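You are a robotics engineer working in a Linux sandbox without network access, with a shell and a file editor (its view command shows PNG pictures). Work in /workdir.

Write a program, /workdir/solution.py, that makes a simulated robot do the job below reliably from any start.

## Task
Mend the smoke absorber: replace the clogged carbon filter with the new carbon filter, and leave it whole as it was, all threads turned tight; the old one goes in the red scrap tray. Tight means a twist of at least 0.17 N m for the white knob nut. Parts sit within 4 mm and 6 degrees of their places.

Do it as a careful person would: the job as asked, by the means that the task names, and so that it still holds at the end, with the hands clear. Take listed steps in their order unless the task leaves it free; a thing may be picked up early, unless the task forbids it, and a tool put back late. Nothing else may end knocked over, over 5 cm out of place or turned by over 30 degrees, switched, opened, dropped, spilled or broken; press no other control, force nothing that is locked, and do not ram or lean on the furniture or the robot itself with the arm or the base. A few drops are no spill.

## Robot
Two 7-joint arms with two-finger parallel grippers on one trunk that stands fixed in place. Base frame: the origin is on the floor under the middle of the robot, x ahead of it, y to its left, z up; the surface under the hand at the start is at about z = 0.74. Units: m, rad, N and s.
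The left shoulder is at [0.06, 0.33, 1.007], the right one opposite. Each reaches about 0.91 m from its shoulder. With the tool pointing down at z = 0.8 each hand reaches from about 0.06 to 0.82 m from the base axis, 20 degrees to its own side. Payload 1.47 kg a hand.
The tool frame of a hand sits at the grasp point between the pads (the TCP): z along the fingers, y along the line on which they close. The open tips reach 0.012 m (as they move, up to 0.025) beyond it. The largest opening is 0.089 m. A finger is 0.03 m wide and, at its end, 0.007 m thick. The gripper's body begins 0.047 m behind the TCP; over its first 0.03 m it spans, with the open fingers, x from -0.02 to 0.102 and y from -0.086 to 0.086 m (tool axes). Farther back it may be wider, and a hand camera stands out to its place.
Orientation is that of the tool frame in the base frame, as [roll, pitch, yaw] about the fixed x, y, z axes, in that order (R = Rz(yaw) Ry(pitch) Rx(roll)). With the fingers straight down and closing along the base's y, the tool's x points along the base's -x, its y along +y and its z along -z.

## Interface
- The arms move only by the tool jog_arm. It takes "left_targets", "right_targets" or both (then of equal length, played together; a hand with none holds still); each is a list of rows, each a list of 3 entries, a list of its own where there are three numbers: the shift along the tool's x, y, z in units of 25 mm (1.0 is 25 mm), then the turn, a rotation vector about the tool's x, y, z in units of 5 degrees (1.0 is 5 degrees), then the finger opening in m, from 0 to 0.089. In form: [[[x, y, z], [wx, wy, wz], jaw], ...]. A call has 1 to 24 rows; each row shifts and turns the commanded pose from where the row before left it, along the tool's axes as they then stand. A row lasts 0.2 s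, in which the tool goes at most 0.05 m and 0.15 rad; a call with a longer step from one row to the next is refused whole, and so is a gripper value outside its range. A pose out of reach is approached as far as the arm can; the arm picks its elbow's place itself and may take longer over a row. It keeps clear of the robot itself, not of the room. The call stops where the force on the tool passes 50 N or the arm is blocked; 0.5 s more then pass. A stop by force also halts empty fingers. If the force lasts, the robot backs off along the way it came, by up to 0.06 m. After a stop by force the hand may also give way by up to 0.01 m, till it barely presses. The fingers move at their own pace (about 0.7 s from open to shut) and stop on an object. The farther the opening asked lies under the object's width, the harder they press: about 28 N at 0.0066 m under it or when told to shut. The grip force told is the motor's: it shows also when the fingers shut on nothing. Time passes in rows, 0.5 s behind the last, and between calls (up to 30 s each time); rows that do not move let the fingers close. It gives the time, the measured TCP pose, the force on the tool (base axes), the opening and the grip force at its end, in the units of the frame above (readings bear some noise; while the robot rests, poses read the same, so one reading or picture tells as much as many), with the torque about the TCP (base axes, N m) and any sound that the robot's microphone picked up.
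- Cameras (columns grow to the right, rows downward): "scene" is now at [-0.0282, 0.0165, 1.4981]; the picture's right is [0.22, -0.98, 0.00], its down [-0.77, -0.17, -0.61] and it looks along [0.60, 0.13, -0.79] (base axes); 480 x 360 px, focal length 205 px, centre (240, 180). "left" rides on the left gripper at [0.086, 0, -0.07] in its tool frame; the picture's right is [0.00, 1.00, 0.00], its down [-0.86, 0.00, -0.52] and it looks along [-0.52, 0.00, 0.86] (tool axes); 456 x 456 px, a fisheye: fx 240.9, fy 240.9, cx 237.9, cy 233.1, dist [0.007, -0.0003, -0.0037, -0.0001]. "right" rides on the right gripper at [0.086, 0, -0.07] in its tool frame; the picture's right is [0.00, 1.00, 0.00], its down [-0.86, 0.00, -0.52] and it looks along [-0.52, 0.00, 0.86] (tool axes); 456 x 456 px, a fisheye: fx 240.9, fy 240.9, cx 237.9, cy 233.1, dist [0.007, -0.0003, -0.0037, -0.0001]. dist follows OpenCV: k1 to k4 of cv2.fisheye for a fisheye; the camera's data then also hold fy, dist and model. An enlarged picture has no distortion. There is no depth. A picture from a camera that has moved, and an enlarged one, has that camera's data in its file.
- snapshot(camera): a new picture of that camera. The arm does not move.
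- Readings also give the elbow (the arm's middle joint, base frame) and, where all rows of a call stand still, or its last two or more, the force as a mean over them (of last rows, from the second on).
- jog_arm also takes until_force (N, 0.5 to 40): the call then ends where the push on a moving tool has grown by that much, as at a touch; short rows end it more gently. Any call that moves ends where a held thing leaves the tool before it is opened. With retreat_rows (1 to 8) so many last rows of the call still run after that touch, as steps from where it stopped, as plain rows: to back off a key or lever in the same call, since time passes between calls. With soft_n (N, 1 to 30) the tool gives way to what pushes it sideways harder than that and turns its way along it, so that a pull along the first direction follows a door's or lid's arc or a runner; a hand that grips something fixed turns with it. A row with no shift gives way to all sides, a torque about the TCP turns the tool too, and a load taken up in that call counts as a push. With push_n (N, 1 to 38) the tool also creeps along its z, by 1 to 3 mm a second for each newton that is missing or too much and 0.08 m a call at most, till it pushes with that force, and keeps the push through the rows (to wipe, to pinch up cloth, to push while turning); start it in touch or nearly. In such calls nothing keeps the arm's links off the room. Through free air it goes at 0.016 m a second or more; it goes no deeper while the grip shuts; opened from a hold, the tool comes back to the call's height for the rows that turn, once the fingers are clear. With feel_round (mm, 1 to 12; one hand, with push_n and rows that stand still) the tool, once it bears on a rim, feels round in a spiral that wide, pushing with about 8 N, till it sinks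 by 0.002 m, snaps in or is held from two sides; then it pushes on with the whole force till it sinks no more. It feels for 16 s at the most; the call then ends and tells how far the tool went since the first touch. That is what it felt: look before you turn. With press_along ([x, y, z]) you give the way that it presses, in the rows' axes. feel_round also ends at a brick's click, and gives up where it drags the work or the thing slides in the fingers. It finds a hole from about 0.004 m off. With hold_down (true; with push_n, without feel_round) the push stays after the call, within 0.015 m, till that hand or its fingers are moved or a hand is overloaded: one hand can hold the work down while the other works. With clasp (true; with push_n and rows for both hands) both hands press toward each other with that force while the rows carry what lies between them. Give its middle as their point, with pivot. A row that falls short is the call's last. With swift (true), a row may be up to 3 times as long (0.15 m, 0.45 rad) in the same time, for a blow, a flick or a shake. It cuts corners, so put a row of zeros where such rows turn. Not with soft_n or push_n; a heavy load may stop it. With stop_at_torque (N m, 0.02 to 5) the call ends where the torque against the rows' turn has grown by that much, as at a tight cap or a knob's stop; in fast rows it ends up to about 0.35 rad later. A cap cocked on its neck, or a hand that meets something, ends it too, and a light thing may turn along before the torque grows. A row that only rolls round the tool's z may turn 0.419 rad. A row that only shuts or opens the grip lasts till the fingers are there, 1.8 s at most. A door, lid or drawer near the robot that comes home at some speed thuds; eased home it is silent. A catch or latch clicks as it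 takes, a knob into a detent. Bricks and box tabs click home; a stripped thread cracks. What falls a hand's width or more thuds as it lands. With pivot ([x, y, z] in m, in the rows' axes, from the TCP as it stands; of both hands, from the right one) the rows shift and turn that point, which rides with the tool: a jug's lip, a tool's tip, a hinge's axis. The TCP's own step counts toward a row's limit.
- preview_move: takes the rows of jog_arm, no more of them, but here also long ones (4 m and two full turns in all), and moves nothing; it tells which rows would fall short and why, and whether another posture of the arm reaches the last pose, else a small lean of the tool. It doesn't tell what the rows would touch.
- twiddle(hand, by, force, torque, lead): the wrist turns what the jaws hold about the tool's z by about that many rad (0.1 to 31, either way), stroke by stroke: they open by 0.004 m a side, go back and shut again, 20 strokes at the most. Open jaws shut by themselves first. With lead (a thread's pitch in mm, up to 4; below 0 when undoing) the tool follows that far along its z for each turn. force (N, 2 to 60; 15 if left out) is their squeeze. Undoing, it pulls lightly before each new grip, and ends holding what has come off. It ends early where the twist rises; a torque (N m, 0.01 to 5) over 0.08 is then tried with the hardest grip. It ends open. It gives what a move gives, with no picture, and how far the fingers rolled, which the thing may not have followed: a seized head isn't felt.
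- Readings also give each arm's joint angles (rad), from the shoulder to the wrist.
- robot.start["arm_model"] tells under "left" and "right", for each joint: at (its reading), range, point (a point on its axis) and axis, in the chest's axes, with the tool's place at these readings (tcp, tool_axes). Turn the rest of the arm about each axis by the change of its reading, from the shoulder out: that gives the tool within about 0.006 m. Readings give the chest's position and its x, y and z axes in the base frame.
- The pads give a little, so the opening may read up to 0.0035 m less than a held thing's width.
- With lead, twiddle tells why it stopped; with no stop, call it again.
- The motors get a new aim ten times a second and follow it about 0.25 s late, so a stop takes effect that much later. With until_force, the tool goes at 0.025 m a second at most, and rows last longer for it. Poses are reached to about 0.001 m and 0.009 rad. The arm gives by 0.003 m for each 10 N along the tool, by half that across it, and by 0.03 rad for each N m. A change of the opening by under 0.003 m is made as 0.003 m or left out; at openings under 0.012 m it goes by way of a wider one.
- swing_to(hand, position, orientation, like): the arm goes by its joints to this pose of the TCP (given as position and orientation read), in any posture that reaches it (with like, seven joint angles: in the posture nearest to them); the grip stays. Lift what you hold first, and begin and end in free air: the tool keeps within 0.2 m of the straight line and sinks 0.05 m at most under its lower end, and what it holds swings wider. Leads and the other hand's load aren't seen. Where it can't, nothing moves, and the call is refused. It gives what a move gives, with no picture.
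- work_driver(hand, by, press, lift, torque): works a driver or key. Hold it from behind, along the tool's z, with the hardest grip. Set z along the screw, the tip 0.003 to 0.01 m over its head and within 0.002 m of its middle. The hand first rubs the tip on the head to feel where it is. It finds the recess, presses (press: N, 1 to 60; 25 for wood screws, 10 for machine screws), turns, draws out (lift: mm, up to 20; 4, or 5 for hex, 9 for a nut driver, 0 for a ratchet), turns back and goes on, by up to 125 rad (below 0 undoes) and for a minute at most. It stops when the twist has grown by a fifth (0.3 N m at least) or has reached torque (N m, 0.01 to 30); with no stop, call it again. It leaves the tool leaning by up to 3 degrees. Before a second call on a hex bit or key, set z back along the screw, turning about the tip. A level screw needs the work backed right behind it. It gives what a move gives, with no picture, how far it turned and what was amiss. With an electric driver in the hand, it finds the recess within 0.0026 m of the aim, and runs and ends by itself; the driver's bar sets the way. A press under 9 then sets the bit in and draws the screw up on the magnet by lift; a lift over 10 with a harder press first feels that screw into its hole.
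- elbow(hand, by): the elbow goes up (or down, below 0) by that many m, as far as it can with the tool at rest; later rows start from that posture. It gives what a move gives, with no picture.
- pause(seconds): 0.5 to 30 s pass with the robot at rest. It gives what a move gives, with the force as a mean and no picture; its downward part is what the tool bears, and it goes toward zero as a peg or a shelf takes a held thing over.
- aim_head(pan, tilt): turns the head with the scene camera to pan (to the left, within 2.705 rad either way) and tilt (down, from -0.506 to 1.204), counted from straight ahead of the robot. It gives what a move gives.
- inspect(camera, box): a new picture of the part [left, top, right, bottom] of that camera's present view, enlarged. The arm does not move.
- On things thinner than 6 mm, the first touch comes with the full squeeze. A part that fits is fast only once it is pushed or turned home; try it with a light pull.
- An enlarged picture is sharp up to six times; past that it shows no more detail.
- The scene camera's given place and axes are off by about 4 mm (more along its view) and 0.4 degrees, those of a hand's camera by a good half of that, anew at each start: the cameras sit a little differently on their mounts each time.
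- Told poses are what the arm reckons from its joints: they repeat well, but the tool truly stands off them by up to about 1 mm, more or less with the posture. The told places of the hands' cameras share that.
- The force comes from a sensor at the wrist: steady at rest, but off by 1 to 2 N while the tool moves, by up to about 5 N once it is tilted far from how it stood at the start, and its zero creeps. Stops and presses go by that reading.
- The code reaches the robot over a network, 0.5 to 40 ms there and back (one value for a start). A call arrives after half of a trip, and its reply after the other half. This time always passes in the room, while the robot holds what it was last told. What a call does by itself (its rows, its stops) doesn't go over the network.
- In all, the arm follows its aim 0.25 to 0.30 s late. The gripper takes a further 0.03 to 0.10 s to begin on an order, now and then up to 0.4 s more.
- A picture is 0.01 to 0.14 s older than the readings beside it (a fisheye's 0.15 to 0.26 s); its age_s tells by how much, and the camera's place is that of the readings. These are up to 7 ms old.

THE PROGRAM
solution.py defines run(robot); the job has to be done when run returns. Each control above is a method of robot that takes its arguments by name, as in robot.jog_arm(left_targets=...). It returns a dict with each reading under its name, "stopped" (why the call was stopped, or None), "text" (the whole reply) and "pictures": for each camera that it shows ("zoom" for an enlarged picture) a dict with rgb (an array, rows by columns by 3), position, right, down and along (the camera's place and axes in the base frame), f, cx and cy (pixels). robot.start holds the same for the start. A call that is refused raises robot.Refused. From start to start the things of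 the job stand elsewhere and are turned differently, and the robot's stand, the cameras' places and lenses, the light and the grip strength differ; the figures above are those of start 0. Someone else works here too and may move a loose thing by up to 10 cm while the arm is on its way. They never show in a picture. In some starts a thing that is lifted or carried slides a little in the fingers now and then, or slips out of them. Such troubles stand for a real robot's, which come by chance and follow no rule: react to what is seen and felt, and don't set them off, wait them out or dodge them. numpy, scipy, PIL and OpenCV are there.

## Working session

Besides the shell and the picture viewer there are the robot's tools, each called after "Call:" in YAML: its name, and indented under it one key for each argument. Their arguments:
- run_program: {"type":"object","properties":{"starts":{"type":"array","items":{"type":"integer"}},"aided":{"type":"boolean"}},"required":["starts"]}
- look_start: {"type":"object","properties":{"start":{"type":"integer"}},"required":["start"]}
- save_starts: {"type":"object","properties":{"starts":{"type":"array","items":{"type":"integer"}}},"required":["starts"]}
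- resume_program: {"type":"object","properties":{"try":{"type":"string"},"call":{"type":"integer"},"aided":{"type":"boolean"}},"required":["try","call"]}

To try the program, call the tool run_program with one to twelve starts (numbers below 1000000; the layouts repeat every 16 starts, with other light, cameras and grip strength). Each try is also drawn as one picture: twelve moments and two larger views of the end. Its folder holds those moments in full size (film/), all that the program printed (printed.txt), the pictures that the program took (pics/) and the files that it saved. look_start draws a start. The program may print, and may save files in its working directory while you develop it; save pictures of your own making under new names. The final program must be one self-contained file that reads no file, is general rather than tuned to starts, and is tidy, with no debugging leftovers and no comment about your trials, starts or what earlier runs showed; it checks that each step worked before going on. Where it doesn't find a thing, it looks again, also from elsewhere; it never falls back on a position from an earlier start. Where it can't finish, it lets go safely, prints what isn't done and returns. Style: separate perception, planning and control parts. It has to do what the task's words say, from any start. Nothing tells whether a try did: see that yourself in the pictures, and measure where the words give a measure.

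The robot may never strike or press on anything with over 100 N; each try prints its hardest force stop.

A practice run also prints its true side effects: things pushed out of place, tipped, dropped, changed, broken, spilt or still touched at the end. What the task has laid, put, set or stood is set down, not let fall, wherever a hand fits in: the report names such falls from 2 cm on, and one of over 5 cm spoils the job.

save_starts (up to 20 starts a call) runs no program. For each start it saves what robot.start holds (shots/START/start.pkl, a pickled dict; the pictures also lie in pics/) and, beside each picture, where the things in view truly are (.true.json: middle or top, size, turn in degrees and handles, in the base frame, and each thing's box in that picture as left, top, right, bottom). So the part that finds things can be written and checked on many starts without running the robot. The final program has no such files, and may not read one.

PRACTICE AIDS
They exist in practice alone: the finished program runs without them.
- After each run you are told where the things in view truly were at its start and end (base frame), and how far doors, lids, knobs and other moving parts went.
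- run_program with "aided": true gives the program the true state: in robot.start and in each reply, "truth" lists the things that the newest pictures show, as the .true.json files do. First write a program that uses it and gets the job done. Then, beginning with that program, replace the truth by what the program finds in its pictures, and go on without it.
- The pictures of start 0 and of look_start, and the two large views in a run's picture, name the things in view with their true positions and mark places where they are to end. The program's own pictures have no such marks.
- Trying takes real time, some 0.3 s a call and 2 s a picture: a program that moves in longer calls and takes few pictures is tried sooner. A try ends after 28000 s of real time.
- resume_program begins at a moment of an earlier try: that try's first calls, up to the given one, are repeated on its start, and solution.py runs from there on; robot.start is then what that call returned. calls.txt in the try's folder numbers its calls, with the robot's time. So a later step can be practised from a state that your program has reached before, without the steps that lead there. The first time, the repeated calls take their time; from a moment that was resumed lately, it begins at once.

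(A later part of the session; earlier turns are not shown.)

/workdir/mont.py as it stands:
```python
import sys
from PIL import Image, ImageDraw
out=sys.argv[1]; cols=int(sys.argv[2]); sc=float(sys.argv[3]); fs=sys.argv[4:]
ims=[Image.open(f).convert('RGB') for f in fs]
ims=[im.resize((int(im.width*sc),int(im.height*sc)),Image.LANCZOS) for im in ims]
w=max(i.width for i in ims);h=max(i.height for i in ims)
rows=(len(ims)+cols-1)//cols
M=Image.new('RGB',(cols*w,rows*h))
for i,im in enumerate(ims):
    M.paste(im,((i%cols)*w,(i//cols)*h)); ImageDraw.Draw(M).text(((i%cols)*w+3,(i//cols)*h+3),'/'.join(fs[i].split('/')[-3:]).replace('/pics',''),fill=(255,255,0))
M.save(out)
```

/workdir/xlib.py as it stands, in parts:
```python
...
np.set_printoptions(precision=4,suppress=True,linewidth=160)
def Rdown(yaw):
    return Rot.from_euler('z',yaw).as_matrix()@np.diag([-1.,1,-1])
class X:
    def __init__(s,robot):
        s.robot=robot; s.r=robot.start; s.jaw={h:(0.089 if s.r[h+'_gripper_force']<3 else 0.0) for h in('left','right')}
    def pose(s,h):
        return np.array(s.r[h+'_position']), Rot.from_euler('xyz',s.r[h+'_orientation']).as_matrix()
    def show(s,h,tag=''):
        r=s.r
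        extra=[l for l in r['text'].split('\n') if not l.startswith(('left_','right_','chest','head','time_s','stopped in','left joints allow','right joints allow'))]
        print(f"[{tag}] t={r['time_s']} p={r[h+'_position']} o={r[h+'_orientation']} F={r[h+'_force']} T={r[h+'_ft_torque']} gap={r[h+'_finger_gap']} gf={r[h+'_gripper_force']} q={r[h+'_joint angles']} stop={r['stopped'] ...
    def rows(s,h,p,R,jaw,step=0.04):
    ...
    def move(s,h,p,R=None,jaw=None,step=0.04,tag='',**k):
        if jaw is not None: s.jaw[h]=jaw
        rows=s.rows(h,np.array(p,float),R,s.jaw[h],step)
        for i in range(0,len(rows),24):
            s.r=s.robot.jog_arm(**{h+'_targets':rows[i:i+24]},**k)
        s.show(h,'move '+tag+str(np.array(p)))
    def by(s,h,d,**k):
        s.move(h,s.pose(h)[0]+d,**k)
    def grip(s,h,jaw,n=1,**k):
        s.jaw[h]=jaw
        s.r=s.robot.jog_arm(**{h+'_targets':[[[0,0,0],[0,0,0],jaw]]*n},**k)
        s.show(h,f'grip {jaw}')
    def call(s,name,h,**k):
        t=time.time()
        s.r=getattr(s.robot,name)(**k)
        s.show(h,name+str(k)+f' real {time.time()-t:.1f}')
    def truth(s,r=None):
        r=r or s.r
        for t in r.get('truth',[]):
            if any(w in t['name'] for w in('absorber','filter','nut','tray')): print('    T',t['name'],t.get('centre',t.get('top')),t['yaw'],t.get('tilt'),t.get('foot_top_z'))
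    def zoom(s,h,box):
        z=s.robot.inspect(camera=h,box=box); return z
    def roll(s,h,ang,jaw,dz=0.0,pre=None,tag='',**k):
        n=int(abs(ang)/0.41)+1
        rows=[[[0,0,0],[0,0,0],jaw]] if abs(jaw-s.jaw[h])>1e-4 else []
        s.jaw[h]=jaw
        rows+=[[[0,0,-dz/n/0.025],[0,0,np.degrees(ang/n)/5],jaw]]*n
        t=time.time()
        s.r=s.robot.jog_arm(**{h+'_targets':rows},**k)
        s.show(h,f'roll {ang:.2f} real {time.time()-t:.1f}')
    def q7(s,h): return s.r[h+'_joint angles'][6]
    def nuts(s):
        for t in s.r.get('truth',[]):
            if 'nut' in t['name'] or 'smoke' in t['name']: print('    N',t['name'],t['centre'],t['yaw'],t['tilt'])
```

```bash
cd /workdir; grep -v '^    T' runs/004_start12/printed.txt | grep -v -e 'N smoke' -e '0.707, 0.128' | sed 's/ q=\[[^]]*\]//'; ls runs/004_start12/pics; python3 mont.py v.png 3 1.2 $(ls runs/004_start12/pics/*_zoom.png | tail -2)
```

```text
[move [0.558  0.118  0.8435]] t=94.7 p=[0.5578, 0.1179, 0.8431] o=[3.135, -0.003, 0.585] F=[-0.3, 0.2, 0.3] T=[-0.03, -0.05, 0.0] gap=0.0348 gf=0.1 stop=None []
[move [0.558  0.118  0.8435]] t=95.5 p=[0.5578, 0.1179, 0.8433] o=[3.133, -0.003, 0.585] F=[-0.3, 0.2, 0.3] T=[-0.04, -0.04, 0.0] gap=0.0348 gf=0.0 stop=None []
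[grip 0.036] t=96.7 p=[0.5578, 0.1179, 0.8433] o=[3.133, -0.003, 0.585] F=[-0.3, 0.2, 0.3] T=[-0.03, -0.04, 0.0] gap=0.0348 gf=0.0 stop=None []
[roll 3.67 real 2.5] t=99.0 p=[0.5578, 0.1181, 0.8439] o=[-3.135, 0.007, -3.088] F=[-0.2, -0.1, 0.1] T=[0.01, -0.03, 0.0] gap=0.0348 gf=0.1 stop=None []
[grip 0.021] t=100.0 p=[0.558, 0.1187, 0.8438] o=[-3.136, 0.005, -3.085] F=[-0.7, 2.0, 0.2] T=[0.03, -0.06, -0.01] gap=0.0249 gf=9.5 stop=None []
[roll -5.50 real 7.3] t=103.4 p=[0.5584, 0.1185, 0.8458] o=[3.138, 0.009, 2.417] F=[0.2, 0.5, 0.3] T=[-0.01, -0.09, -0.02] gap=0.0249 gf=9.1 stop=None []
    N white knob nut [0.558, 0.118, 0.826] -42.0 0
[move [0.5584 0.1185 0.8478]] t=104.1 p=[0.5584, 0.1185, 0.8458] o=[3.138, 0.009, 2.414] F=[1.7, -0.5, -4.0] T=[-0.03, -0.1, 0.01] gap=0.0249 gf=8.9 stop=None []
[move [0.5584 0.1185 0.8438]] t=104.9 p=[0.5584, 0.1185, 0.8458] o=[3.138, 0.007, 2.414] F=[-1.0, 0.2, 0.2] T=[0.03, -0.07, 0.01] gap=0.0249 gf=8.6 stop=None []
[roll 5.41 real 3.9] t=108.7 p=[0.5582, 0.1184, 0.8456] o=[-3.135, 0.003, -2.99] F=[-0.4, 0.0, 0.3] T=[0.01, -0.06, 0.0] gap=0.0365 gf=0.0 stop=None []
[grip 0.021] t=109.6 p=[0.558, 0.1188, 0.8457] o=[-3.136, 0.003, -2.99] F=[-1.3, 1.5, 0.8] T=[0.09, -0.02, -0.02] gap=0.0249 gf=8.4 stop=None []
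[roll -5.50 real 6.5] t=113.0 p=[0.5585, 0.1184, 0.8472] o=[-3.142, 0.008, 2.519] F=[-0.7, 0.3, 2.9] T=[0.08, -0.04, -0.02] gap=0.0243 gf=7.7 stop=None []
    N white knob nut [0.558, 0.118, 0.827] -86.0 0
[move [0.5585 0.1184 0.8492]] t=113.8 p=[0.5585, 0.1184, 0.8472] o=[-3.141, 0.009, 2.513] F=[0.9, -0.5, -1.7] T=[0.06, -0.11, 0.03] gap=0.0243 gf=8.1 stop=None []
[move [0.5585 0.1184 0.8452]] t=114.5 p=[0.5584, 0.1184, 0.8472] o=[-3.141, 0.009, 2.513] F=[-0.5, 0.0, 0.2] T=[0.04, -0.05, 0.01] gap=0.0243 gf=7.9 stop=None []
[roll 5.50 real 3.9] t=118.4 p=[0.5583, 0.1178, 0.8465] o=[-3.136, 0.01, -2.986] F=[-0.6, -0.3, 0.1] T=[0.03, -0.08, 0.0] gap=0.0359 gf=0.0 stop=None []
[grip 0.021] t=119.4 p=[0.558, 0.1186, 0.8471] o=[-3.138, 0.007, -2.982] F=[-1.1, 2.4, 1.2] T=[0.06, -0.06, 0.01] gap=0.0249 gf=9.3 stop=None []
[roll -5.50 real 7.1] t=122.8 p=[0.5584, 0.1182, 0.8491] o=[3.14, 0.007, 2.525] F=[0.1, 0.9, 2.2] T=[0.05, -0.15, -0.02] gap=0.0239 gf=8.2 stop=None []
    N white knob nut [0.557, 0.118, 0.828] -140.0 0
[move [0.5584 0.1182 0.8511]] t=123.6 p=[0.5584, 0.1182, 0.8491] o=[3.14, 0.007, 2.522] F=[1.0, -0.1, -1.4] T=[0.04, -0.13, 0.03] gap=0.0239 gf=7.5 stop=None []
[move [0.5584 0.1182 0.8471]] t=124.4 p=[0.5584, 0.1182, 0.8491] o=[3.141, 0.007, 2.522] F=[-1.1, 0.5, 2.5] T=[0.04, -0.06, 0.02] gap=0.0239 gf=7.9 stop=None []
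[roll 5.51 real 3.1] t=128.1 p=[0.5581, 0.1181, 0.848] o=[-3.133, 0.005, -2.995] F=[-0.4, 0.3, -0.1] T=[-0.02, -0.06, 0.01] gap=0.0359 gf=0.0 stop=None []
[grip 0.021] t=129.1 p=[0.5584, 0.1187, 0.848] o=[-3.134, 0.003, -2.986] F=[-0.2, 1.1, 0.6] T=[0.04, -0.06, -0.02] gap=0.0249 gf=10.2 stop=None []
[roll -5.50 real 7.6] t=132.5 p=[0.5583, 0.1179, 0.8497] o=[3.14, 0.005, 2.513] F=[0.3, -0.2, 0.2] T=[0.01, -0.07, 0.0] gap=0.0249 gf=10.3 stop=None []
    N white knob nut [0.557, 0.117, 0.829] 175.0 1
[move [0.5583 0.1179 0.8517]] t=133.2 p=[0.5583, 0.1179, 0.8517] o=[3.14, 0.005, 2.51] F=[-0.3, -0.1, 0.1] T=[0.02, -0.06, 0.0] gap=0.0249 gf=10.2 stop=None []
[move [0.5583 0.1179 0.8537]] t=134.0 p=[0.5583, 0.1179, 0.8541] o=[3.14, 0.005, 2.51] F=[-0.1, -0.1, 0.0] T=[0.0, -0.02, -0.01] gap=0.0249 gf=9.6 stop=None []
[move [0.5583 0.1179 0.8741]] t=134.8 p=[0.5582, 0.1184, 0.8734] o=[3.141, 0.005, 2.51] F=[-0.1, -0.1, 0.0] T=[0.02, -0.02, 0.0] gap=0.0249 gf=9.8 stop=None []
017_zoom.json
017_zoom.png
046_zoom.json
046_zoom.png
048_zoom.json
048_zoom.png
```

View /workdir/v.png

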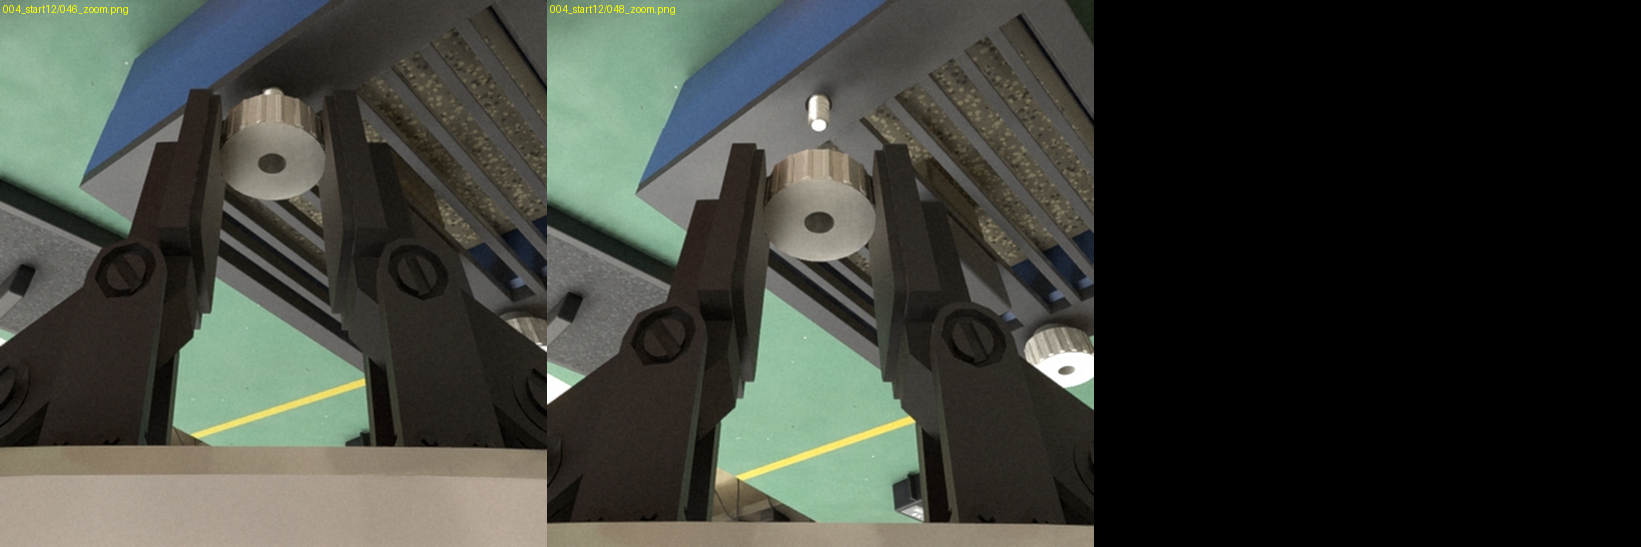

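```bash
cd /workdir; cat xlib.py > solution.py; cat >> solution.py <<'E'
def run(robot):
    x=X(robot); h='left'; x.jaw[h]=0.021
    x.roll(h,0.0001,0.021)
    n=np.array([0.5583,0.1179,0.858])
    x.move(h,n)
    x.move(h,n-[0,0,0.015],step=0.002,until_force=3)
    x.nuts()
    x.grip(h,0.021,3,push_n=5)
    x.nuts()
    for i in range(9):
        x.roll(h,5.4,0.021,dz=-0.001*5.4/6.283,stop_at_torque=0.1)
        x.nuts()
        if x.r['stopped']: break
        if i==0:
            x.by(h,[0,0,0.003]); x.nuts(); x.by(h,[0,0,-0.003])
        x.roll(h,x.q7(h)-2.75,0.036)
        x.grip(h,0.021)
    x.grip(h,0.021,3)
    x.truth(x.zoom(h,[138,220,338,420]))
    x.roll(h,-0.5,0.036)
    x.grip(h,0.0)
    for i in range(8):
        x.roll(h,0.03,0.0); x.grip(h,0.0,2); x.nuts()
        if abs(x.r[h+'_ft_torque'][2])>0.3: break
    x.grip(h,0.036)
    x.nuts()
E
```

```text
(no output)
```

Call:
resume_program:
  try: "004_start12"
  call: 39
  aided: true

```text
start 12: the program ran to its end; ended at 204 s after 43 calls; force stops 0; side effects: none; picture: runs/005_start12/film.png
truly, at the start (base frame, m): smoke absorber middle [0.633, 0.123, 0.783], turned 4.0 degrees; new carbon filter middle [0.621, -0.118, 0.754], turned -77.0 degrees; absorber grille middle [0.633, 0.123, 0.822], turned 4.0 degrees; white knob nut middle [0.558, 0.118, 0.822], turned 4.0 degrees; white knob nut middle [0.708, 0.128, 0.822], turned 4.0 degrees; clogged carbon filter middle [0.633, 0.123, 0.792], turned 4.0 degrees; red scrap tray top [0.4, 0.085, 0.744], turned 0.0 degrees; scrap tray middle [0.4, 0.085, 0.754], turned 0.0 degrees; leaflet middle [0.671, 0.327, 0.873], turned 4.0 degrees
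truly, at the end (base frame, m): smoke absorber middle [0.631, 0.123, 0.783], turned 4.0 degrees; new carbon filter middle [0.621, -0.118, 0.754], turned -77.0 degrees; absorber grille middle [0.631, 0.123, 0.822], turned 4.0 degrees; white knob nut middle [0.557, 0.117, 0.824], turned 58.0 degrees; white knob nut middle [0.706, 0.128, 0.822], turned 4.0 degrees; clogged carbon filter middle [0.632, 0.123, 0.792], turned 4.0 degrees; red scrap tray top [0.4, 0.085, 0.744], turned 0.0 degrees; scrap tray middle [0.4, 0.085, 0.754], turned 0.0 degrees; leaflet middle [0.671, 0.327, 0.873], turned 4.0 degrees; pulse tester middle [0.985, 0.04, 0.75], turned 80.0 degrees
, 0.1173, 0.8402] o=[3.138, 0.009, 2.394] F=[-0.4, -0.2, 0.3] T=[0.02, -0.07, 0.03] gap=0.0239 gf=28.1 q=[0.789, 0.414, -0.421, 1.923, 0.222, 0.84, 2.646] stop=None []
[grip 0.0] t=197.8 p=[0.558, 0.1173, 0.8402] o=[3.138, 0.009, 2.394] F=[-0.6, -0.1, 0.3] T=[0.01, -0.08, 0.03] gap=0.0239 gf=28.1 q=[0.789, 0.414, -0.421, 1.923, 0.223, 0.84, 2.646] stop=None []
    N smoke absorber [0.631, 0.123, 0.783] 4.0 0
    N white knob nut [0.557, 0.117, 0.824] 63.0 0
    N white knob nut [0.706, 0.128, 0.822] 4.0 0
[roll 0.03 real 2.1] t=198.6 p=[0.5579, 0.1173, 0.8402] o=[3.138, 0.009, 2.361] F=[-0.2, -0.2, 0.3] T=[0.01, -0.03, 0.02] gap=0.0239 gf=27.7 q=[0.784, 0.414, -0.415, 1.923, 0.22, 0.84, 2.616] stop=None []
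[grip 0.0] t=199.6 p=[0.5579, 0.1173, 0.8402] o=[3.138, 0.009, 2.361] F=[-0.4, -0.1, 0.3] T=[-0.01, -0.05, 0.02] gap=0.0239 gf=28.1 q=[0.784, 0.414, -0.415, 1.923, 0.22, 0.84, 2.615] stop=None []
    N smoke absorber [0.631, 0.123, 0.783] 4.0 0
    N white knob nut [0.557, 0.117, 0.824] 61.0 0
    N white knob nut [0.706, 0.128, 0.822] 4.0 0
[roll 0.03 real 2.2] t=200.3 p=[0.5579, 0.1173, 0.8402] o=[3.138, 0.009, 2.335] F=[-0.5, -0.2, 0.4] T=[0.01, -0.08, 0.01] gap=0.0239 gf=28.0 q=[0.778, 0.414, -0.41, 1.923, 0.218, 0.84, 2.59] stop=None []
[grip 0.0] t=201.3 p=[0.5579, 0.1173, 0.8402] o=[3.138, 0.009, 2.335] F=[-0.6, -0.2, 0.3] T=[0.01, -0.09, 0.0] gap=0.0239 gf=28.2 q=[0.778, 0.414, -0.41, 1.923, 0.218, 0.84, 2.59] stop=None []
    N smoke absorber [0.631, 0.123, 0.783] 4.0 0
    N white knob nut [0.557, 0.117, 0.824] 59.0 0
    N white knob nut [0.706, 0.128, 0.822] 4.0 0
[roll 0.03 real 1.9] t=202.1 p=[0.5579, 0.1173, 0.8402] o=[3.138, 0.009, 2.306] F=[-0.5, -0.1, 0.2] T=[0.0, -0.07, 0.02] gap=0.0239 gf=28.1 q=[0.775, 0.412, -0.405, 1.923, 0.215, 0.838, 2.562] stop=None []
[grip 0.0] t=203.1 p=[0.5579, 0.1173, 0.8402] o=[3.138, 0.009, 2.306] F=[-0.5, 0.0, 0.2] T=[-0.02, -0.08, 0.0] gap=0.0239 gf=27.8 q=[0.775, 0.412, -0.405, 1.923, 0.215, 0.838, 2.562] stop=None []
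    N smoke absorber [0.631, 0.123, 0.783] 4.0 0
    N white knob nut [0.557, 0.117, 0.824] 58.0 0
    N white knob nut [0.706, 0.128, 0.822] 4.0 0
[grip 0.036] t=204.0 p=[0.5579, 0.1173, 0.8402] o=[3.138, 0.009, 2.306] F=[-0.3, 0.0, 0.3] T=[0.0, -0.06, -0.01] gap=0.0359 gf=0.0 q=[0.775, 0.412, -0.405, 1.923, 0.215, 0.838, 2.562] stop=None []
    N smoke absorber [0.631, 0.123, 0.783] 4.0 0
    N white knob nut [0.557, 0.117, 0.824] 58.0 0
    N white knob nut [0.706, 0.128, 0.822] 4.0 0
```

```bash
cd /workdir; tail -3 runs/004_start12/calls.txt; ls runs; grep -v '^    T' runs/005_start12/printed.txt | grep -v -e '0.707, 0.128' | sed 's/ q=\[[^]]*\]//' | cut -c1-330
```

```text
37 134.0 s inspect
38 134.8 s jog_arm
39 134.8 s inspect
002_start8
003_start12
004_start12
005_start12
[roll 0.00 real 1.2] t=135.6 p=[0.558, 0.1182, 0.8735] o=[-3.141, 0.006, 2.51] F=[-0.3, -0.2, 0.2] T=[0.03, -0.06, 0.0] gap=0.0249 gf=9.5 stop=None []
[move [0.5583 0.1179 0.858 ]] t=136.4 p=[0.5591, 0.1181, 0.8579] o=[-3.141, 0.006, 2.51] F=[-0.2, -0.2, 0.1] T=[0.02, -0.05, 0.0] gap=0.0249 gf=9.8 stop=None []
[move [0.5583 0.1179 0.843 ]] t=138.1 p=[0.5584, 0.1179, 0.8494] o=[3.14, 0.006, 2.51] F=[0.3, -0.1, 0.9] T=[0.02, -0.05, 0.0] gap=0.0249 gf=9.8 stop=stopped in row 6 (left hand): the force on the tool changed by as much as was asked; the commanded pose now lies on the row's line, as far along as the tool got []
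    N smoke absorber [0.632, 0.123, 0.783] 4.0 0
    N white knob nut [0.557, 0.118, 0.828] 175.0 0
[grip 0.021] t=139.3 p=[0.5585, 0.1179, 0.8494] o=[3.14, 0.006, 2.51] F=[-3.1, 2.3, 6.7] T=[0.05, 0.05, -0.01] gap=0.0249 gf=9.7 stop=None []
    N smoke absorber [0.632, 0.123, 0.783] 4.0 0
    N white knob nut [0.557, 0.118, 0.828] 175.0 0
[roll 5.40 real 8.2] t=143.4 p=[0.5578, 0.1187, 0.8467] o=[-3.136, 0.003, -2.888] F=[-1.9, 1.9, 3.0] T=[-0.01, -0.05, 0.02] gap=0.0249 gf=9.6 stop=None []
    N smoke absorber [0.632, 0.123, 0.783] 4.0 0
    N white knob nut [0.557, 0.118, 0.828] -133.0 0
[move [0.5578 0.1187 0.8497]] t=144.2 p=[0.5578, 0.1187, 0.8467] o=[-3.136, 0.003, -2.888] F=[-0.5, 2.2, -1.1] T=[0.01, -0.09, 0.0] gap=0.0249 gf=10.0 stop=None []
    N smoke absorber [0.632, 0.123, 0.783] 4.0 0
    N white knob nut [0.557, 0.118, 0.828] -133.0 0
[move [0.5578 0.1187 0.8437]] t=145.0 p=[0.5578, 0.1186, 0.8467] o=[-3.136, 0.003, -2.888] F=[-2.0, 3.2, 2.1] T=[0.04, -0.04, 0.0] gap=0.0249 gf=9.7 stop=None []
[roll -5.10 real 5.9] t=149.0 p=[0.5576, 0.117, 0.8455] o=[3.135, 0.009, 2.21] F=[-0.3, -0.2, 0.3] T=[0.02, -0.04, 0.01] gap=0.0365 gf=0.1 stop=None []
[grip 0.021] t=149.9 p=[0.5581, 0.1176, 0.8456] o=[3.133, 0.009, 2.208] F=[0.4, 0.3, 0.4] T=[0.07, -0.08, 0.0] gap=0.0243 gf=7.4 stop=None []
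[roll 5.40 real 9.2] t=154.5 p=[0.5574, 0.1186, 0.8436] o=[-3.141, 0.005, 3.087] F=[-1.4, 2.0, 0.3] T=[0.03, -0.07, -0.02] gap=0.0239 gf=6.9 stop=None []
    N smoke absorber [0.632, 0.123, 0.783] 4.0 0
    N white knob nut [0.557, 0.118, 0.827] -78.0 0
[roll -5.37 real 4.7] t=158.3 p=[0.5577, 0.1175, 0.8432] o=[3.136, 0.007, 2.182] F=[-0.6, -0.1, 0.3] T=[0.02, -0.1, 0.02] gap=0.0355 gf=0.0 stop=None []
[grip 0.021] t=159.2 p=[0.5577, 0.1176, 0.8443] o=[3.135, 0.007, 2.182] F=[0.1, 0.3, 0.2] T=[0.0, -0.09, 0.02] gap=0.0249 gf=9.1 stop=None []
[roll 5.40 real 7.7] t=162.7 p=[0.5573, 0.1183, 0.8425] o=[-3.138, 0.004, 3.058] F=[-3.3, 1.9, 0.5] T=[0.03, -0.06, 0.03] gap=0.0243 gf=8.9 stop=None []
    N smoke absorber [0.632, 0.123, 0.783] 4.0 0
    N white knob nut [0.557, 0.117, 0.826] -23.0 0
    N white knob nut [0.706, 0.128, 0.822] 4.0 0
[roll -5.39 real 3.9] t=166.5 p=[0.5586, 0.118, 0.8421] o=[3.138, 0.01, 2.18] F=[-0.2, 0.1, 0.3] T=[0.01, -0.04, 0.01] gap=0.0355 gf=0.0 stop=None []
[grip 0.021] t=167.4 p=[0.5576, 0.1182, 0.8421] o=[3.138, 0.009, 2.171] F=[-0.3, 0.4, 0.1] T=[0.01, -0.07, 0.01] gap=0.0249 gf=9.5 stop=None []
[roll 5.40 real 8.9] t=171.7 p=[0.557, 0.1182, 0.8401] o=[-3.138, 0.005, 3.049] F=[-3.0, 2.6, 0.2] T=[0.03, -0.06, 0.03] gap=0.0249 gf=9.3 stop=None []
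    N smoke absorber [0.632, 0.123, 0.783] 4.0 0
    N white knob nut [0.557, 0.117, 0.825] 28.0 0
    N white knob nut [0.706, 0.128, 0.822] 4.0 0
[roll -5.41 real 4.2] t=175.5 p=[0.5579, 0.117, 0.8412] o=[3.138, 0.009, 2.185] F=[-0.3, 0.0, 0.2] T=[-0.01, -0.05, 0.01] gap=0.0359 gf=0.1 stop=None []
[grip 0.021] t=176.4 p=[0.5577, 0.1181, 0.8412] o=[3.138, 0.007, 2.178] F=[-0.7, -0.5, 0.4] T=[0.03, -0.04, 0.03] gap=0.0249 gf=8.4 stop=None []
[roll 5.40 real 8.0] t=179.8 p=[0.5572, 0.1182, 0.8394] o=[-3.137, 0.004, 3.058] F=[-3.7, 1.8, 0.9] T=[0.13, -0.02, 0.02] gap=0.0249 gf=8.2 stop=None []
    N smoke absorber [0.632, 0.123, 0.783] 4.0 0
    N white knob nut [0.557, 0.117, 0.824] 78.0 0
    N white knob nut [0.706, 0.128, 0.822] 4.0 0
[roll -5.40 real 4.5] t=183.6 p=[0.5577, 0.1182, 0.8393] o=[3.138, 0.009, 2.18] F=[-0.6, 0.6, 0.3] T=[-0.08, -0.11, -0.01] gap=0.0359 gf=0.0 stop=None []
[grip 0.021] t=184.5 p=[0.558, 0.1172, 0.84] o=[3.138, 0.009, 2.173] F=[0.0, 0.0, 1.7] T=[0.02, -0.07, -0.01] gap=0.0239 gf=6.9 stop=None []
[roll 5.40 real 3.1] t=185.4 p=[0.5578, 0.1172, 0.84] o=[3.138, 0.007, 2.042] F=[0.3, -0.3, 0.3] T=[-0.07, 0.01, 0.0] gap=0.0239 gf=7.5 stop=stopped in row 2 (left hand): the torque grew by the amount asked; the commanded pose is now the measured one []
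    N smoke absorber [0.632, 0.123, 0.783] 4.0 0
    N white knob nut [0.557, 0.117, 0.824] 71.0 0
    N white knob nut [0.706, 0.128, 0.822] 4.0 0
[grip 0.021] t=186.6 p=[0.5578, 0.1172, 0.84] o=[3.138, 0.007, 2.042] F=[-0.2, 0.2, 0.4] T=[0.0, -0.09, 0.02] gap=0.0239 gf=6.5 stop=None []
[roll -0.50 real 1.8] t=188.0 p=[0.5576, 0.1169, 0.84] o=[3.14, 0.009, 2.543] F=[-0.1, 0.0, 0.1] T=[0.01, -0.02, 0.01] gap=0.0355 gf=0.1 stop=None []
[grip 0.0] t=189.2 p=[0.5581, 0.1174, 0.8403] o=[3.138, 0.009, 2.541] F=[1.0, 1.3, 0.7] T=[0.01, -0.05, 0.01] gap=0.0239 gf=28.1 stop=None []
[roll 0.03 real 2.1] t=189.9 p=[0.558, 0.1174, 0.8403] o=[3.138, 0.008, 2.515] F=[0.5, 0.7, 0.2] T=[-0.01, -0.06, 0.0] gap=0.0239 gf=27.9 stop=None []
[grip 0.0] t=190.9 p=[0.558, 0.1174, 0.8403] o=[3.138, 0.008, 2.515] F=[0.0, 0.4, 0.2] T=[-0.02, -0.05, 0.0] gap=0.0239 gf=27.6 stop=None []
    N smoke absorber [0.631, 0.123, 0.783] 4.0 0
    N white knob nut [0.557, 0.117, 0.824] 70.0 0
    N white knob nut [0.706, 0.128, 0.822] 4.0 0
[roll 0.03 real 2.1] t=191.7 p=[0.558, 0.1174, 0.8403] o=[3.138, 0.009, 2.482] F=[-0.1, -0.2, 0.2] T=[0.02, -0.07, 0.02] gap=0.0239 gf=27.8 stop=None []
[grip 0.0] t=192.6 p=[0.558, 0.1174, 0.8403] o=[3.138, 0.009, 2.48] F=[-0.4, -0.1, 0.3] T=[0.0, -0.07, 0.01] gap=0.0239 gf=28.3 stop=None []
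    N smoke absorber [0.631, 0.123, 0.783] 4.0 0
    N white knob nut [0.557, 0.117, 0.824] 68.0 0
    N white knob nut [0.706, 0.128, 0.822] 4.0 0
[roll 0.03 real 2.1] t=193.4 p=[0.558, 0.1174, 0.8402] o=[3.138, 0.009, 2.454] F=[-0.2, -0.1, 0.1] T=[0.01, -0.04, 0.03] gap=0.0239 gf=27.8 stop=None []
[grip 0.0] t=194.4 p=[0.558, 0.1174, 0.8402] o=[3.138, 0.009, 2.454] F=[-0.4, 0.0, 0.2] T=[-0.02, -0.05, 0.01] gap=0.0239 gf=27.4 stop=None []
    N smoke absorber [0.631, 0.123, 0.783] 4.0 0
    N white knob nut [0.557, 0.117, 0.824] 66.0 0
    N white knob nut [0.706, 0.128, 0.822] 4.0 0
[roll 0.03 real 2.7] t=195.1 p=[0.558, 0.1174, 0.8402] o=[3.138, 0.009, 2.422] F=[-0.2, 0.0, 0.2] T=[0.0, -0.05, 0.03] gap=0.0239 gf=27.7 stop=None []
[grip 0.0] t=196.1 p=[0.558, 0.1174, 0.8402] o=[3.138, 0.009, 2.422] F=[-0.4, 0.0, 0.3] T=[-0.02, -0.08, 0.03] gap=0.0239 gf=28.7 stop=None []
    N smoke absorber [0.631, 0.123, 0.783] 4.0 0
    N white knob nut [0.557, 0.117, 0.824] 64.0 0
    N white knob nut [0.706, 0.128, 0.822] 4.0 0
[roll 0.03 real 2.1] t=196.9 p=[0.558, 0.1173, 0.8402] o=[3.138, 0.009, 2.394] F=[-0.4, -0.2, 0.3] T=[0.02, -0.07, 0.03] gap=0.0239 gf=28.1 stop=None []
[grip 0.0] t=197.8 p=[0.558, 0.1173, 0.8402] o=[3.138, 0.009, 2.394] F=[-0.6, -0.1, 0.3] T=[0.01, -0.08, 0.03] gap=0.0239 gf=28.1 stop=None []
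    N smoke absorber [0.631, 0.123, 0.783] 4.0 0
    N white knob nut [0.557, 0.117, 0.824] 63.0 0
    N white knob nut [0.706, 0.128, 0.822] 4.0 0
[roll 0.03 real 2.1] t=198.6 p=[0.5579, 0.1173, 0.8402] o=[3.138, 0.009, 2.361] F=[-0.2, -0.2, 0.3] T=[0.01, -0.03, 0.02] gap=0.0239 gf=27.7 stop=None []
[grip 0.0] t=199.6 p=[0.5579, 0.1173, 0.8402] o=[3.138, 0.009, 2.361] F=[-0.4, -0.1, 0.3] T=[-0.01, -0.05, 0.02] gap=0.0239 gf=28.1 stop=None []
    N smoke absorber [0.631, 0.123, 0.783] 4.0 0
    N white knob nut [0.557, 0.117, 0.824] 61.0 0
    N white knob nut [0.706, 0.128, 0.822] 4.0 0
[roll 0.03 real 2.2] t=200.3 p=[0.5579, 0.1173, 0.8402] o=[3.138, 0.009, 2.335] F=[-0.5, -0.2, 0.4] T=[0.01, -0.08, 0.01] gap=0.0239 gf=28.0 stop=None []
[grip 0.0] t=201.3 p=[0.5579, 0.1173, 0.8402] o=[3.138, 0.009, 2.335] F=[-0.6, -0.2, 0.3] T=[0.01, -0.09, 0.0] gap=0.0239 gf=28.2 stop=None []
    N smoke absorber [0.631, 0.123, 0.783] 4.0 0
    N white knob nut [0.557, 0.117, 0.824] 59.0 0
    N white knob nut [0.706, 0.128, 0.822] 4.0 0
[roll 0.03 real 1.9] t=202.1 p=[0.5579, 0.1173, 0.8402] o=[3.138, 0.009, 2.306] F=[-0.5, -0.1, 0.2] T=[0.0, -0.07, 0.02] gap=0.0239 gf=28.1 stop=None []
[grip 0.0] t=203.1 p=[0.5579, 0.1173, 0.8402] o=[3.138, 0.009, 2.306] F=[-0.5, 0.0, 0.2] T=[-0.02, -0.08, 0.0] gap=0.0239 gf=27.8 stop=None []
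    N smoke absorber [0.631, 0.123, 0.783] 4.0 0
    N white knob nut [0.557, 0.117, 0.824] 58.0 0
    N white knob nut [0.706, 0.128, 0.822] 4.0 0
[grip 0.036] t=204.0 p=[0.5579, 0.1173, 0.8402] o=[3.138, 0.009, 2.306] F=[-0.3, 0.0, 0.3] T=[0.0, -0.06, -0.01] gap=0.0359 gf=0.0 stop=None []
    N smoke absorber [0.631, 0.123, 0.783] 4.0 0
    N white knob nut [0.557, 0.117, 0.824] 58.0 0
    N white knob nut [0.706, 0.128, 0.822] 4.0 0
```

```bash
cd /workdir; tail -1 runs/005_start12/calls.txt; python3 - <<'E'
s=open('xlib.py').read()
s=s.replace("def Rdown","""_f=open('log.txt','a')
def log(*a):
    _f.write(' '.join(map(str,a))+'\\n'); _f.flush()
def Rdown""",1).replace("print(","log(").replace(" q={r[h+'_joint angles']} stop={r['stopped']}"," q7={r[h+'_joint angles'][6]} {(r['stopped'] or '')[:90]}")
s=s.replace("""        for t in s.r.get('truth',[]):
            if 'nut' in t['name'] or 'smoke' in t['name']: log('    N',t['name'],t['centre'],t['yaw'],t['tilt'])""","""        log('    N',[(t['name'][-8:],t['centre'],t['yaw'],t['tilt']) for t in s.r.get('truth',[]) if any(w in t['name'] for w in s.watch)])""").replace("s.robot=robot;","s.robot=robot; s.watch=('nut','smoke');")
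open('xlib.py','w').write(s)
E
cat xlib.py > solution.py; cat >> solution.py <<'E'
def run(robot):
    x=X(robot); h='left'; x.jaw[h]=0.036
    x.grip(h,0.0)
    x.roll(h,5.0,0.0,dz=-0.0008,stop_at_torque=0.2); x.nuts()
    x.roll(h,x.q7(h)-2.6,0.036)
    x.grip(h,0.0)
    x.roll(h,5.0,0.0,dz=-0.0008,stop_at_torque=0.2); x.nuts()
    x.grip(h,0.0,3)
    x.grip(h,0.036,3)
    x.call('twiddle',h,hand=h,by=2.0,lead=1.0,torque=0.25); x.nuts()
    x.call('twiddle',h,hand=h,by=1.0,lead=1.0,torque=0.25); x.nuts()
    x.grip(h,0.036,3)
    x.grip(h,0.0,3)
    for i in range(6):
        x.roll(h,0.02,0.0); x.nuts()
        if abs(x.r[h+'_ft_torque'][2])>0.35: break
    x.grip(h,0.036)
    x.by(h,[0,0,0.05])
    p,R=x.pose(h)
    x.roll(h,x.q7(h)-0.4,0.036)
    x.move(h,[0.631,0.123,0.89],Rdown(np.radians(184)))
    x.move(h,[0.631,0.123,0.842],Rdown(np.radians(184)))
    x.grip(h,0.0,3)
    x.zoom(h,[118,160,358,400])
    x.by(h,[-0.02,0,0],step=0.005); x.nuts()
    x.by(h,[0.02,0,0],step=0.005); x.nuts()
    x.by(h,[0,0,0.01],step=0.005); x.nuts()
    x.grip(h,0.0,3)
    x.by(h,[0,0,-0.01],step=0.005); x.nuts()
    x.grip(h,0.036)
E
```

```text
82 204.0 s jog_arm
```

Call:
resume_program:
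  try: "005_start12"
  call: 82
  aided: true

```text
start 12: the program ran to its end; ended at 274 s after 29 calls; force stops 0; side effects: none; picture: runs/006_start12/film.png
truly, at the start (base frame, m): smoke absorber middle [0.633, 0.123, 0.783], turned 4.0 degrees; new carbon filter middle [0.621, -0.118, 0.754], turned -77.0 degrees; absorber grille middle [0.633, 0.123, 0.822], turned 4.0 degrees; white knob nut middle [0.558, 0.118, 0.822], turned 4.0 degrees; white knob nut middle [0.708, 0.128, 0.822], turned 4.0 degrees; clogged carbon filter middle [0.633, 0.123, 0.792], turned 4.0 degrees; red scrap tray top [0.4, 0.085, 0.744], turned 0.0 degrees; scrap tray middle [0.4, 0.085, 0.754], turned 0.0 degrees; leaflet middle [0.671, 0.327, 0.873], turned 4.0 degrees
truly, at the end (base frame, m): smoke absorber middle [0.631, 0.122, 0.783], turned 4.0 degrees; new carbon filter middle [0.621, -0.118, 0.754], turned -77.0 degrees; absorber grille middle [0.631, 0.122, 0.822], turned 4.0 degrees; white knob nut middle [0.556, 0.117, 0.822], turned 142.0 degrees; white knob nut middle [0.705, 0.128, 0.822], turned 4.0 degrees; clogged carbon filter middle [0.631, 0.122, 0.792], turned 4.0 degrees; red scrap tray top [0.4, 0.085, 0.744], turned 0.0 degrees; leaflet middle [0.671, 0.327, 0.873], turned 4.0 degrees; scrap tray middle [0.4, 0.085, 0.754], turned 0.0 degrees; pulse tester middle [0.985, 0.04, 0.75], turned 80.0 degrees; servo motor middle [0.984, -0.077, 0.75], turned 12.0 degrees
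```

```bash
cd /workdir; ls runs runs/006*; cat runs/006*/log.txt | cut -c1-330
```

```text
runs:
002_start8
003_start12
004_start12
005_start12
006_start12

runs/006_start12:
calls.txt
film
film.png
log.txt
pics
printed.txt
solution.py
[grip 0.0] t=205.2 p=[0.5582, 0.1173, 0.8402] o=[3.138, 0.009, 2.306] F=[-0.4, 0.0, 0.3] T=[0.01, -0.08, -0.02] gap=0.0239 gf=27.6 q7=2.562  []
[roll 5.00 real 9.8] t=208.8 p=[0.5579, 0.1184, 0.8387] o=[-3.14, 0.0, -2.702] F=[-1.6, 3.0, 1.0] T=[-0.01, 0.13, 0.06] gap=0.0239 gf=27.5 q7=-2.149  []
    N [('absorber', [0.631, 0.123, 0.783], 4.0, 0), ('knob nut', [0.557, 0.117, 0.823], 131.0, 0), ('knob nut', [0.706, 0.128, 0.822], 4.0, 0)]
[roll -4.75 real 5.6] t=212.1 p=[0.5578, 0.1176, 0.8389] o=[3.134, 0.005, 2.051] F=[0.0, 0.3, 1.3] T=[-0.01, -0.07, -0.01] gap=0.0359 gf=0.2 q7=2.327  []
[grip 0.0] t=213.1 p=[0.5579, 0.1165, 0.8398] o=[3.136, 0.005, 2.053] F=[-2.0, 1.2, 4.4] T=[-0.03, -0.02, -0.01] gap=0.0239 gf=28.0 q7=2.328  []
[roll 5.00 real 9.3] t=216.7 p=[0.5578, 0.1182, 0.8389] o=[-3.136, 0.003, -2.95] F=[-2.9, 2.3, 4.8] T=[-0.02, -0.01, 0.03] gap=0.0239 gf=28.3 q7=-2.377  []
    N [('absorber', [0.631, 0.123, 0.783], 4.0, 0), ('knob nut', [0.557, 0.117, 0.823], -154.0, 0), ('knob nut', [0.706, 0.129, 0.822], 4.0, 0)]
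[grip 0.0] t=217.8 p=[0.5578, 0.1182, 0.8389] o=[-3.136, 0.004, -2.953] F=[-3.3, 2.8, 5.2] T=[-0.06, -0.03, 0.02] gap=0.0239 gf=27.9 q7=-2.381  []
[grip 0.036] t=219.6 p=[0.5579, 0.1182, 0.8389] o=[-3.136, 0.004, -2.953] F=[-0.4, 0.1, 0.3] T=[-0.02, -0.07, 0.01] gap=0.0359 gf=0.0 q7=-2.381  []
[twiddle{'hand': 'left', 'by': 2.0, 'lead': 1.0, 'torque': 0.25} real 35.4] t=240.8 p=[0.556, 0.1196, 0.8392] o=[-3.135, 0.002, -1.899] F=[-0.1, 0.0, 0.4] T=[-0.01, -0.03, 0.01] gap=0.0365 gf=0.0 q7=-1.386 the twist at the wrist rose to the torque asked for ['fingers rolled: 0.716', 'strokes: 3', 'stopped: the twist at the wrist
    N [('absorber', [0.631, 0.123, 0.783], 4.0, 0), ('knob nut', [0.556, 0.118, 0.822], 149.0, 0), ('knob nut', [0.706, 0.128, 0.822], 4.0, 0)]
[twiddle{'hand': 'left', 'by': 1.0, 'lead': 1.0, 'torque': 0.25} real 18.9] t=252.3 p=[0.5562, 0.1203, 0.8392] o=[-3.14, 0.002, -1.951] F=[0.1, -0.1, 0.5] T=[0.01, 0.01, -0.01] gap=0.0372 gf=0.1 q7=-1.435 the twist at the wrist rose to the torque asked for ['fingers rolled: 0.017', 'strokes: 2', 'stopped: the twist at the wrist 
    N [('absorber', [0.631, 0.123, 0.783], 4.0, 0), ('knob nut', [0.556, 0.118, 0.822], 143.0, 0), ('knob nut', [0.705, 0.128, 0.822], 4.0, 0)]
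[grip 0.036] t=253.5 p=[0.5563, 0.1203, 0.8392] o=[-3.14, 0.002, -1.951] F=[0.1, -0.1, 0.4] T=[0.0, 0.01, -0.01] gap=0.0372 gf=0.0 q7=-1.435  []
[grip 0.0] t=254.8 p=[0.5563, 0.1203, 0.8392] o=[-3.14, 0.002, -1.951] F=[1.0, 0.0, 0.3] T=[0.1, 0.28, 0.04] gap=0.0239 gf=28.3 q7=-1.435  []
[roll 0.02 real 2.0] t=255.6 p=[0.5563, 0.1203, 0.8392] o=[-3.14, 0.002, -1.96] F=[1.2, -1.1, 0.3] T=[-0.08, -0.02, 0.27] gap=0.0239 gf=28.2 q7=-1.443  []
    N [('absorber', [0.631, 0.123, 0.783], 4.0, 0), ('knob nut', [0.556, 0.118, 0.822], 143.0, 0), ('knob nut', [0.705, 0.128, 0.822], 4.0, 0)]
[roll 0.02 real 1.5] t=256.4 p=[0.5563, 0.1204, 0.8392] o=[-3.14, 0.002, -1.979] F=[0.5, -0.6, 0.5] T=[0.09, 0.0, 0.26] gap=0.0239 gf=27.9 q7=-1.463  []
    N [('absorber', [0.631, 0.123, 0.783], 4.0, 0), ('knob nut', [0.556, 0.118, 0.822], 143.0, 0), ('knob nut', [0.705, 0.128, 0.822], 4.0, 0)]
[roll 0.02 real 1.3] t=257.1 p=[0.5564, 0.1205, 0.8391] o=[3.142, 0.002, -1.998] F=[-1.0, 0.7, 1.4] T=[-0.06, -0.07, 0.34] gap=0.0243 gf=27.8 q7=-1.48  []
    N [('absorber', [0.631, 0.123, 0.783], 4.0, 0), ('knob nut', [0.556, 0.118, 0.822], 142.0, 0), ('knob nut', [0.705, 0.128, 0.822], 4.0, 0)]
[roll 0.02 real 1.6] t=257.9 p=[0.5565, 0.1205, 0.8391] o=[3.141, 0.002, -2.016] F=[1.3, -0.9, 0.5] T=[-0.09, 0.02, 0.32] gap=0.0243 gf=27.8 q7=-1.496  []
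    N [('absorber', [0.631, 0.123, 0.783], 4.0, 0), ('knob nut', [0.556, 0.118, 0.822], 142.0, 0), ('knob nut', [0.705, 0.128, 0.822], 4.0, 0)]
[roll 0.02 real 2.0] t=258.7 p=[0.5566, 0.1206, 0.8391] o=[3.14, 0.0, -2.039] F=[-0.6, 0.4, 1.2] T=[0.09, 0.09, 0.36] gap=0.0243 gf=27.7 q7=-1.518  []
    N [('absorber', [0.631, 0.123, 0.783], 4.0, 0), ('knob nut', [0.556, 0.118, 0.822], 142.0, 0), ('knob nut', [0.705, 0.128, 0.822], 4.0, 0)]
[grip 0.036] t=259.6 p=[0.5566, 0.1206, 0.8391] o=[3.14, 0.002, -2.049] F=[-0.2, 0.0, 0.5] T=[-0.02, -0.05, 0.0] gap=0.0365 gf=0.1 q7=-1.527  []
[move [0.5566 0.1206 0.8891]] t=260.6 p=[0.5557, 0.1203, 0.8886] o=[-3.14, 0.0, -2.049] F=[0.1, 0.1, 0.2] T=[-0.01, 0.0, 0.02] gap=0.0365 gf=0.0 q7=-1.553  []
[roll -1.95 real 1.5] t=262.2 p=[0.5562, 0.1208, 0.8893] o=[-3.142, -0.002, -0.092] F=[0.0, 0.2, 0.3] T=[-0.04, -0.01, 0.0] gap=0.0365 gf=0.1 q7=0.335  []
[move [0.631 0.123 0.89 ]] t=263.1 p=[0.6308, 0.122, 0.8899] o=[-3.14, 0.0, 0.063] F=[0.2, 0.0, 0.5] T=[-0.03, -0.02, 0.0] gap=0.0365 gf=0.1 q7=0.436  []
[move [0.631 0.123 0.842]] t=264.1 p=[0.6307, 0.1228, 0.8421] o=[-3.138, -0.002, 0.07] F=[0.3, 0.2, 0.7] T=[-0.05, 0.03, 0.0] gap=0.0365 gf=0.0 q7=0.449  []
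[grip 0.0] t=265.7 p=[0.6306, 0.1239, 0.8419] o=[3.141, 0.0, 0.068] F=[0.3, 2.5, 1.5] T=[0.06, 0.61, -0.14] gap=0.0101 gf=28.3 q7=0.442  []
[move [0.6106 0.1239 0.8419]] t=267.3 p=[0.6141, 0.1236, 0.8423] o=[3.138, -0.009, 0.071] F=[7.4, 0.0, 0.6] T=[0.08, -0.08, -0.04] gap=0.0101 gf=28.1 q7=0.454  []
    N [('absorber', [0.615, 0.122, 0.783], 4.0, 0), ('knob nut', [0.54, 0.117, 0.822], 142.0, 0), ('knob nut', [0.689, 0.128, 0.823], 4.0, 0)]
[move [0.6341 0.1236 0.8423]] t=268.9 p=[0.6273, 0.1211, 0.8418] o=[3.141, 0.002, 0.07] F=[-9.4, 1.3, 3.2] T=[0.06, -0.08, 0.12] gap=0.0101 gf=27.9 q7=0.449  []
    N [('absorber', [0.627, 0.12, 0.783], 4.0, 0), ('knob nut', [0.552, 0.115, 0.823], 142.0, 0), ('knob nut', [0.702, 0.125, 0.822], 4.0, 0)]
[move [0.6273 0.1211 0.8518]] t=270.1 p=[0.63, 0.123, 0.8474] o=[3.14, 0.004, 0.072] F=[-0.5, 0.7, -11.4] T=[-0.07, 0.05, 0.03] gap=0.0101 gf=27.6 q7=0.442  []
    N [('absorber', [0.63, 0.122, 0.788], 4.0, 0), ('knob nut', [0.555, 0.117, 0.829], 142.0, 0), ('knob nut', [0.705, 0.128, 0.828], 4.0, 0)]
[grip 0.0] t=271.3 p=[0.6313, 0.1232, 0.8514] o=[3.138, 0.0, 0.072] F=[0.0, 0.0, -10.4] T=[0.01, -0.01, 0.01] gap=0.0101 gf=27.6 q7=0.442  []
[move [0.6313 0.1232 0.8414]] t=272.5 p=[0.6309, 0.1234, 0.8418] o=[3.14, 0.0, 0.072] F=[0.4, -0.2, -10.3] T=[0.01, 0.0, 0.0] gap=0.0101 gf=27.9 q7=0.443  []
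    N [('absorber', [0.631, 0.122, 0.783], 4.0, 0), ('knob nut', [0.556, 0.117, 0.822], 142.0, 0), ('knob nut', [0.706, 0.128, 0.823], 4.0, 0)]
[grip 0.036] t=273.6 p=[0.631, 0.1233, 0.8421] o=[3.14, -0.002, 0.072] F=[0.1, 0.0, 0.5] T=[-0.01, 0.01, 0.0] gap=0.0365 gf=0.0 q7=0.443  []
```

```bash
cd /workdir; cat >> xlib.py <<'E'
import pickle
SHOTS=[]
def project(cam,P):
    d=np.asarray(P)-cam['position']; x=d@cam['right']; y=d@cam['down']; z=d@cam['along']
    if cam.get('model')=='fisheye':
        r=np.hypot(x,y)+1e-12; t=np.arctan2(r,z); k=cam['dist']
        td=t*(1+k[0]*t**2+k[1]*t**4+k[2]*t**6+k[3]*t**8)
        return np.stack([cam['cx']+cam['f']*td*x/r,cam['cy']+cam['fy']*td*y/r],-1)
    return np.stack([cam['cx']+cam['f']*x/z,cam['cy']+cam['f']*y/z],-1)
def shot(x,tag,cam,box=None):
    z=x.robot.snapshot(camera=cam) if box is None else x.robot.inspect(camera=cam,box=[int(b) for b in box])
    pic=list(z['pictures'].values())[0]
    SHOTS.append(dict(tag=tag,camera=cam,pic=pic,truth=z.get('truth'),r={k:v for k,v in x.r.items() if k not in('pictures','truth','text')}))
    pickle.dump(SHOTS,open('shots.pkl','wb'))
    return pic,{t['name']:t for t in z.get('truth',[])}
def turn_to(x,h,p,yaw,**k):
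    # yaw path inside the wrist's range
    p0,R0=x.pose(h); y0=np.arctan2(-R0[1,0],-R0[0,0])
    s=1 if h=='left' else -1
    d=(yaw-y0+np.pi)%(2*np.pi)-np.pi
    q=x.q7(h)+s*d
    if q<-3.0: d+=s*2*np.pi
    if q>3.0: d-=s*2*np.pi
    if abs(d)>3.0:
        x.move(h,(p0+p)/2,Rdown(y0+d/2),**k)
    x.move(h,p,Rdown(yaw),**k)
E
cat xlib.py > solution.py; cat >> solution.py <<'E'
def run(robot):
    x=X(robot); t0=time.time(); log('wall',t0)
    for h,s in(('left',1),('right',-1)):
        p=x.pose(h)[0]
        if p[2]<1.1: x.move(h,[p[0],p[1],1.1])
        x.move(h,[0.33,0.38*s,1.13],Rdown(0.5*s))
        log(x.r[h+'_elbow'],x.r[h+'_joint angles'])
    x.r=robot.aim_head(pan=0.05,tilt=0.9)
    pic,T=shot(x,'scene','scene')
    uv=project(pic,[[0.28,0.42,0.74],[0.28,-0.36,0.74],[0.95,0.42,0.9],[0.95,-0.36,0.74]])
    pic,T=shot(x,'scenezoom','scene',[*uv.min(0),*uv.max(0)])
    S={'left':np.array([.06,.33]),'right':np.array([.06,-.33])}
    a=np.array(T['smoke absorber']['centre'])
    h=min(S,key=lambda k:np.linalg.norm(a[:2]-S[k])); s=1 if h=='left' else -1
    d=a[:2]-S[h]; n=np.linalg.norm(d); c=S[h]+d*min(1,0.66/n)
    x.move(h,[0.45,0.1*s,1.1])
    for yaw in(0.3,2.4,4.5):
        turn_to(x,h,np.array([c[0],c[1],0.95]),yaw*s)
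        pic,_=shot(x,'absorber',h)
        uv=project(pic,[a+[i*0.11,j*0.11,0.03] for i in(-1,1) for j in(-1,1)])
        shot(x,'absorberzoom',h,np.clip([*uv.min(0),*uv.max(0)],0,455))
    log(x.r[h+'_elbow'],x.r[h+'_joint angles'])
    x.move(h,[0.45,0.1*s,1.05]); turn_to(x,h,np.array([0.33,0.38*s,1.13]),0.5*s)
    a=np.array(T['new carbon filter']['centre'])
    h=min(S,key=lambda k:np.linalg.norm(a[:2]-S[k])); s=1 if h=='left' else -1
    x.move(h,[0.45,0.1*s,1.1])
    for yaw in(0.3,3.0):
        turn_to(x,h,np.array([a[0],a[1],0.89]),yaw*s)
        pic,_=shot(x,'filter',h)
        uv=project(pic,[a+[i*0.09,j*0.09,0.0] for i in(-1,1) for j in(-1,1)])
        shot(x,'filterzoom',h,np.clip([*uv.min(0),*uv.max(0)],0,455))
    log('wall',time.time(),time.time()-t0)
E
```

```text
(no output)
```

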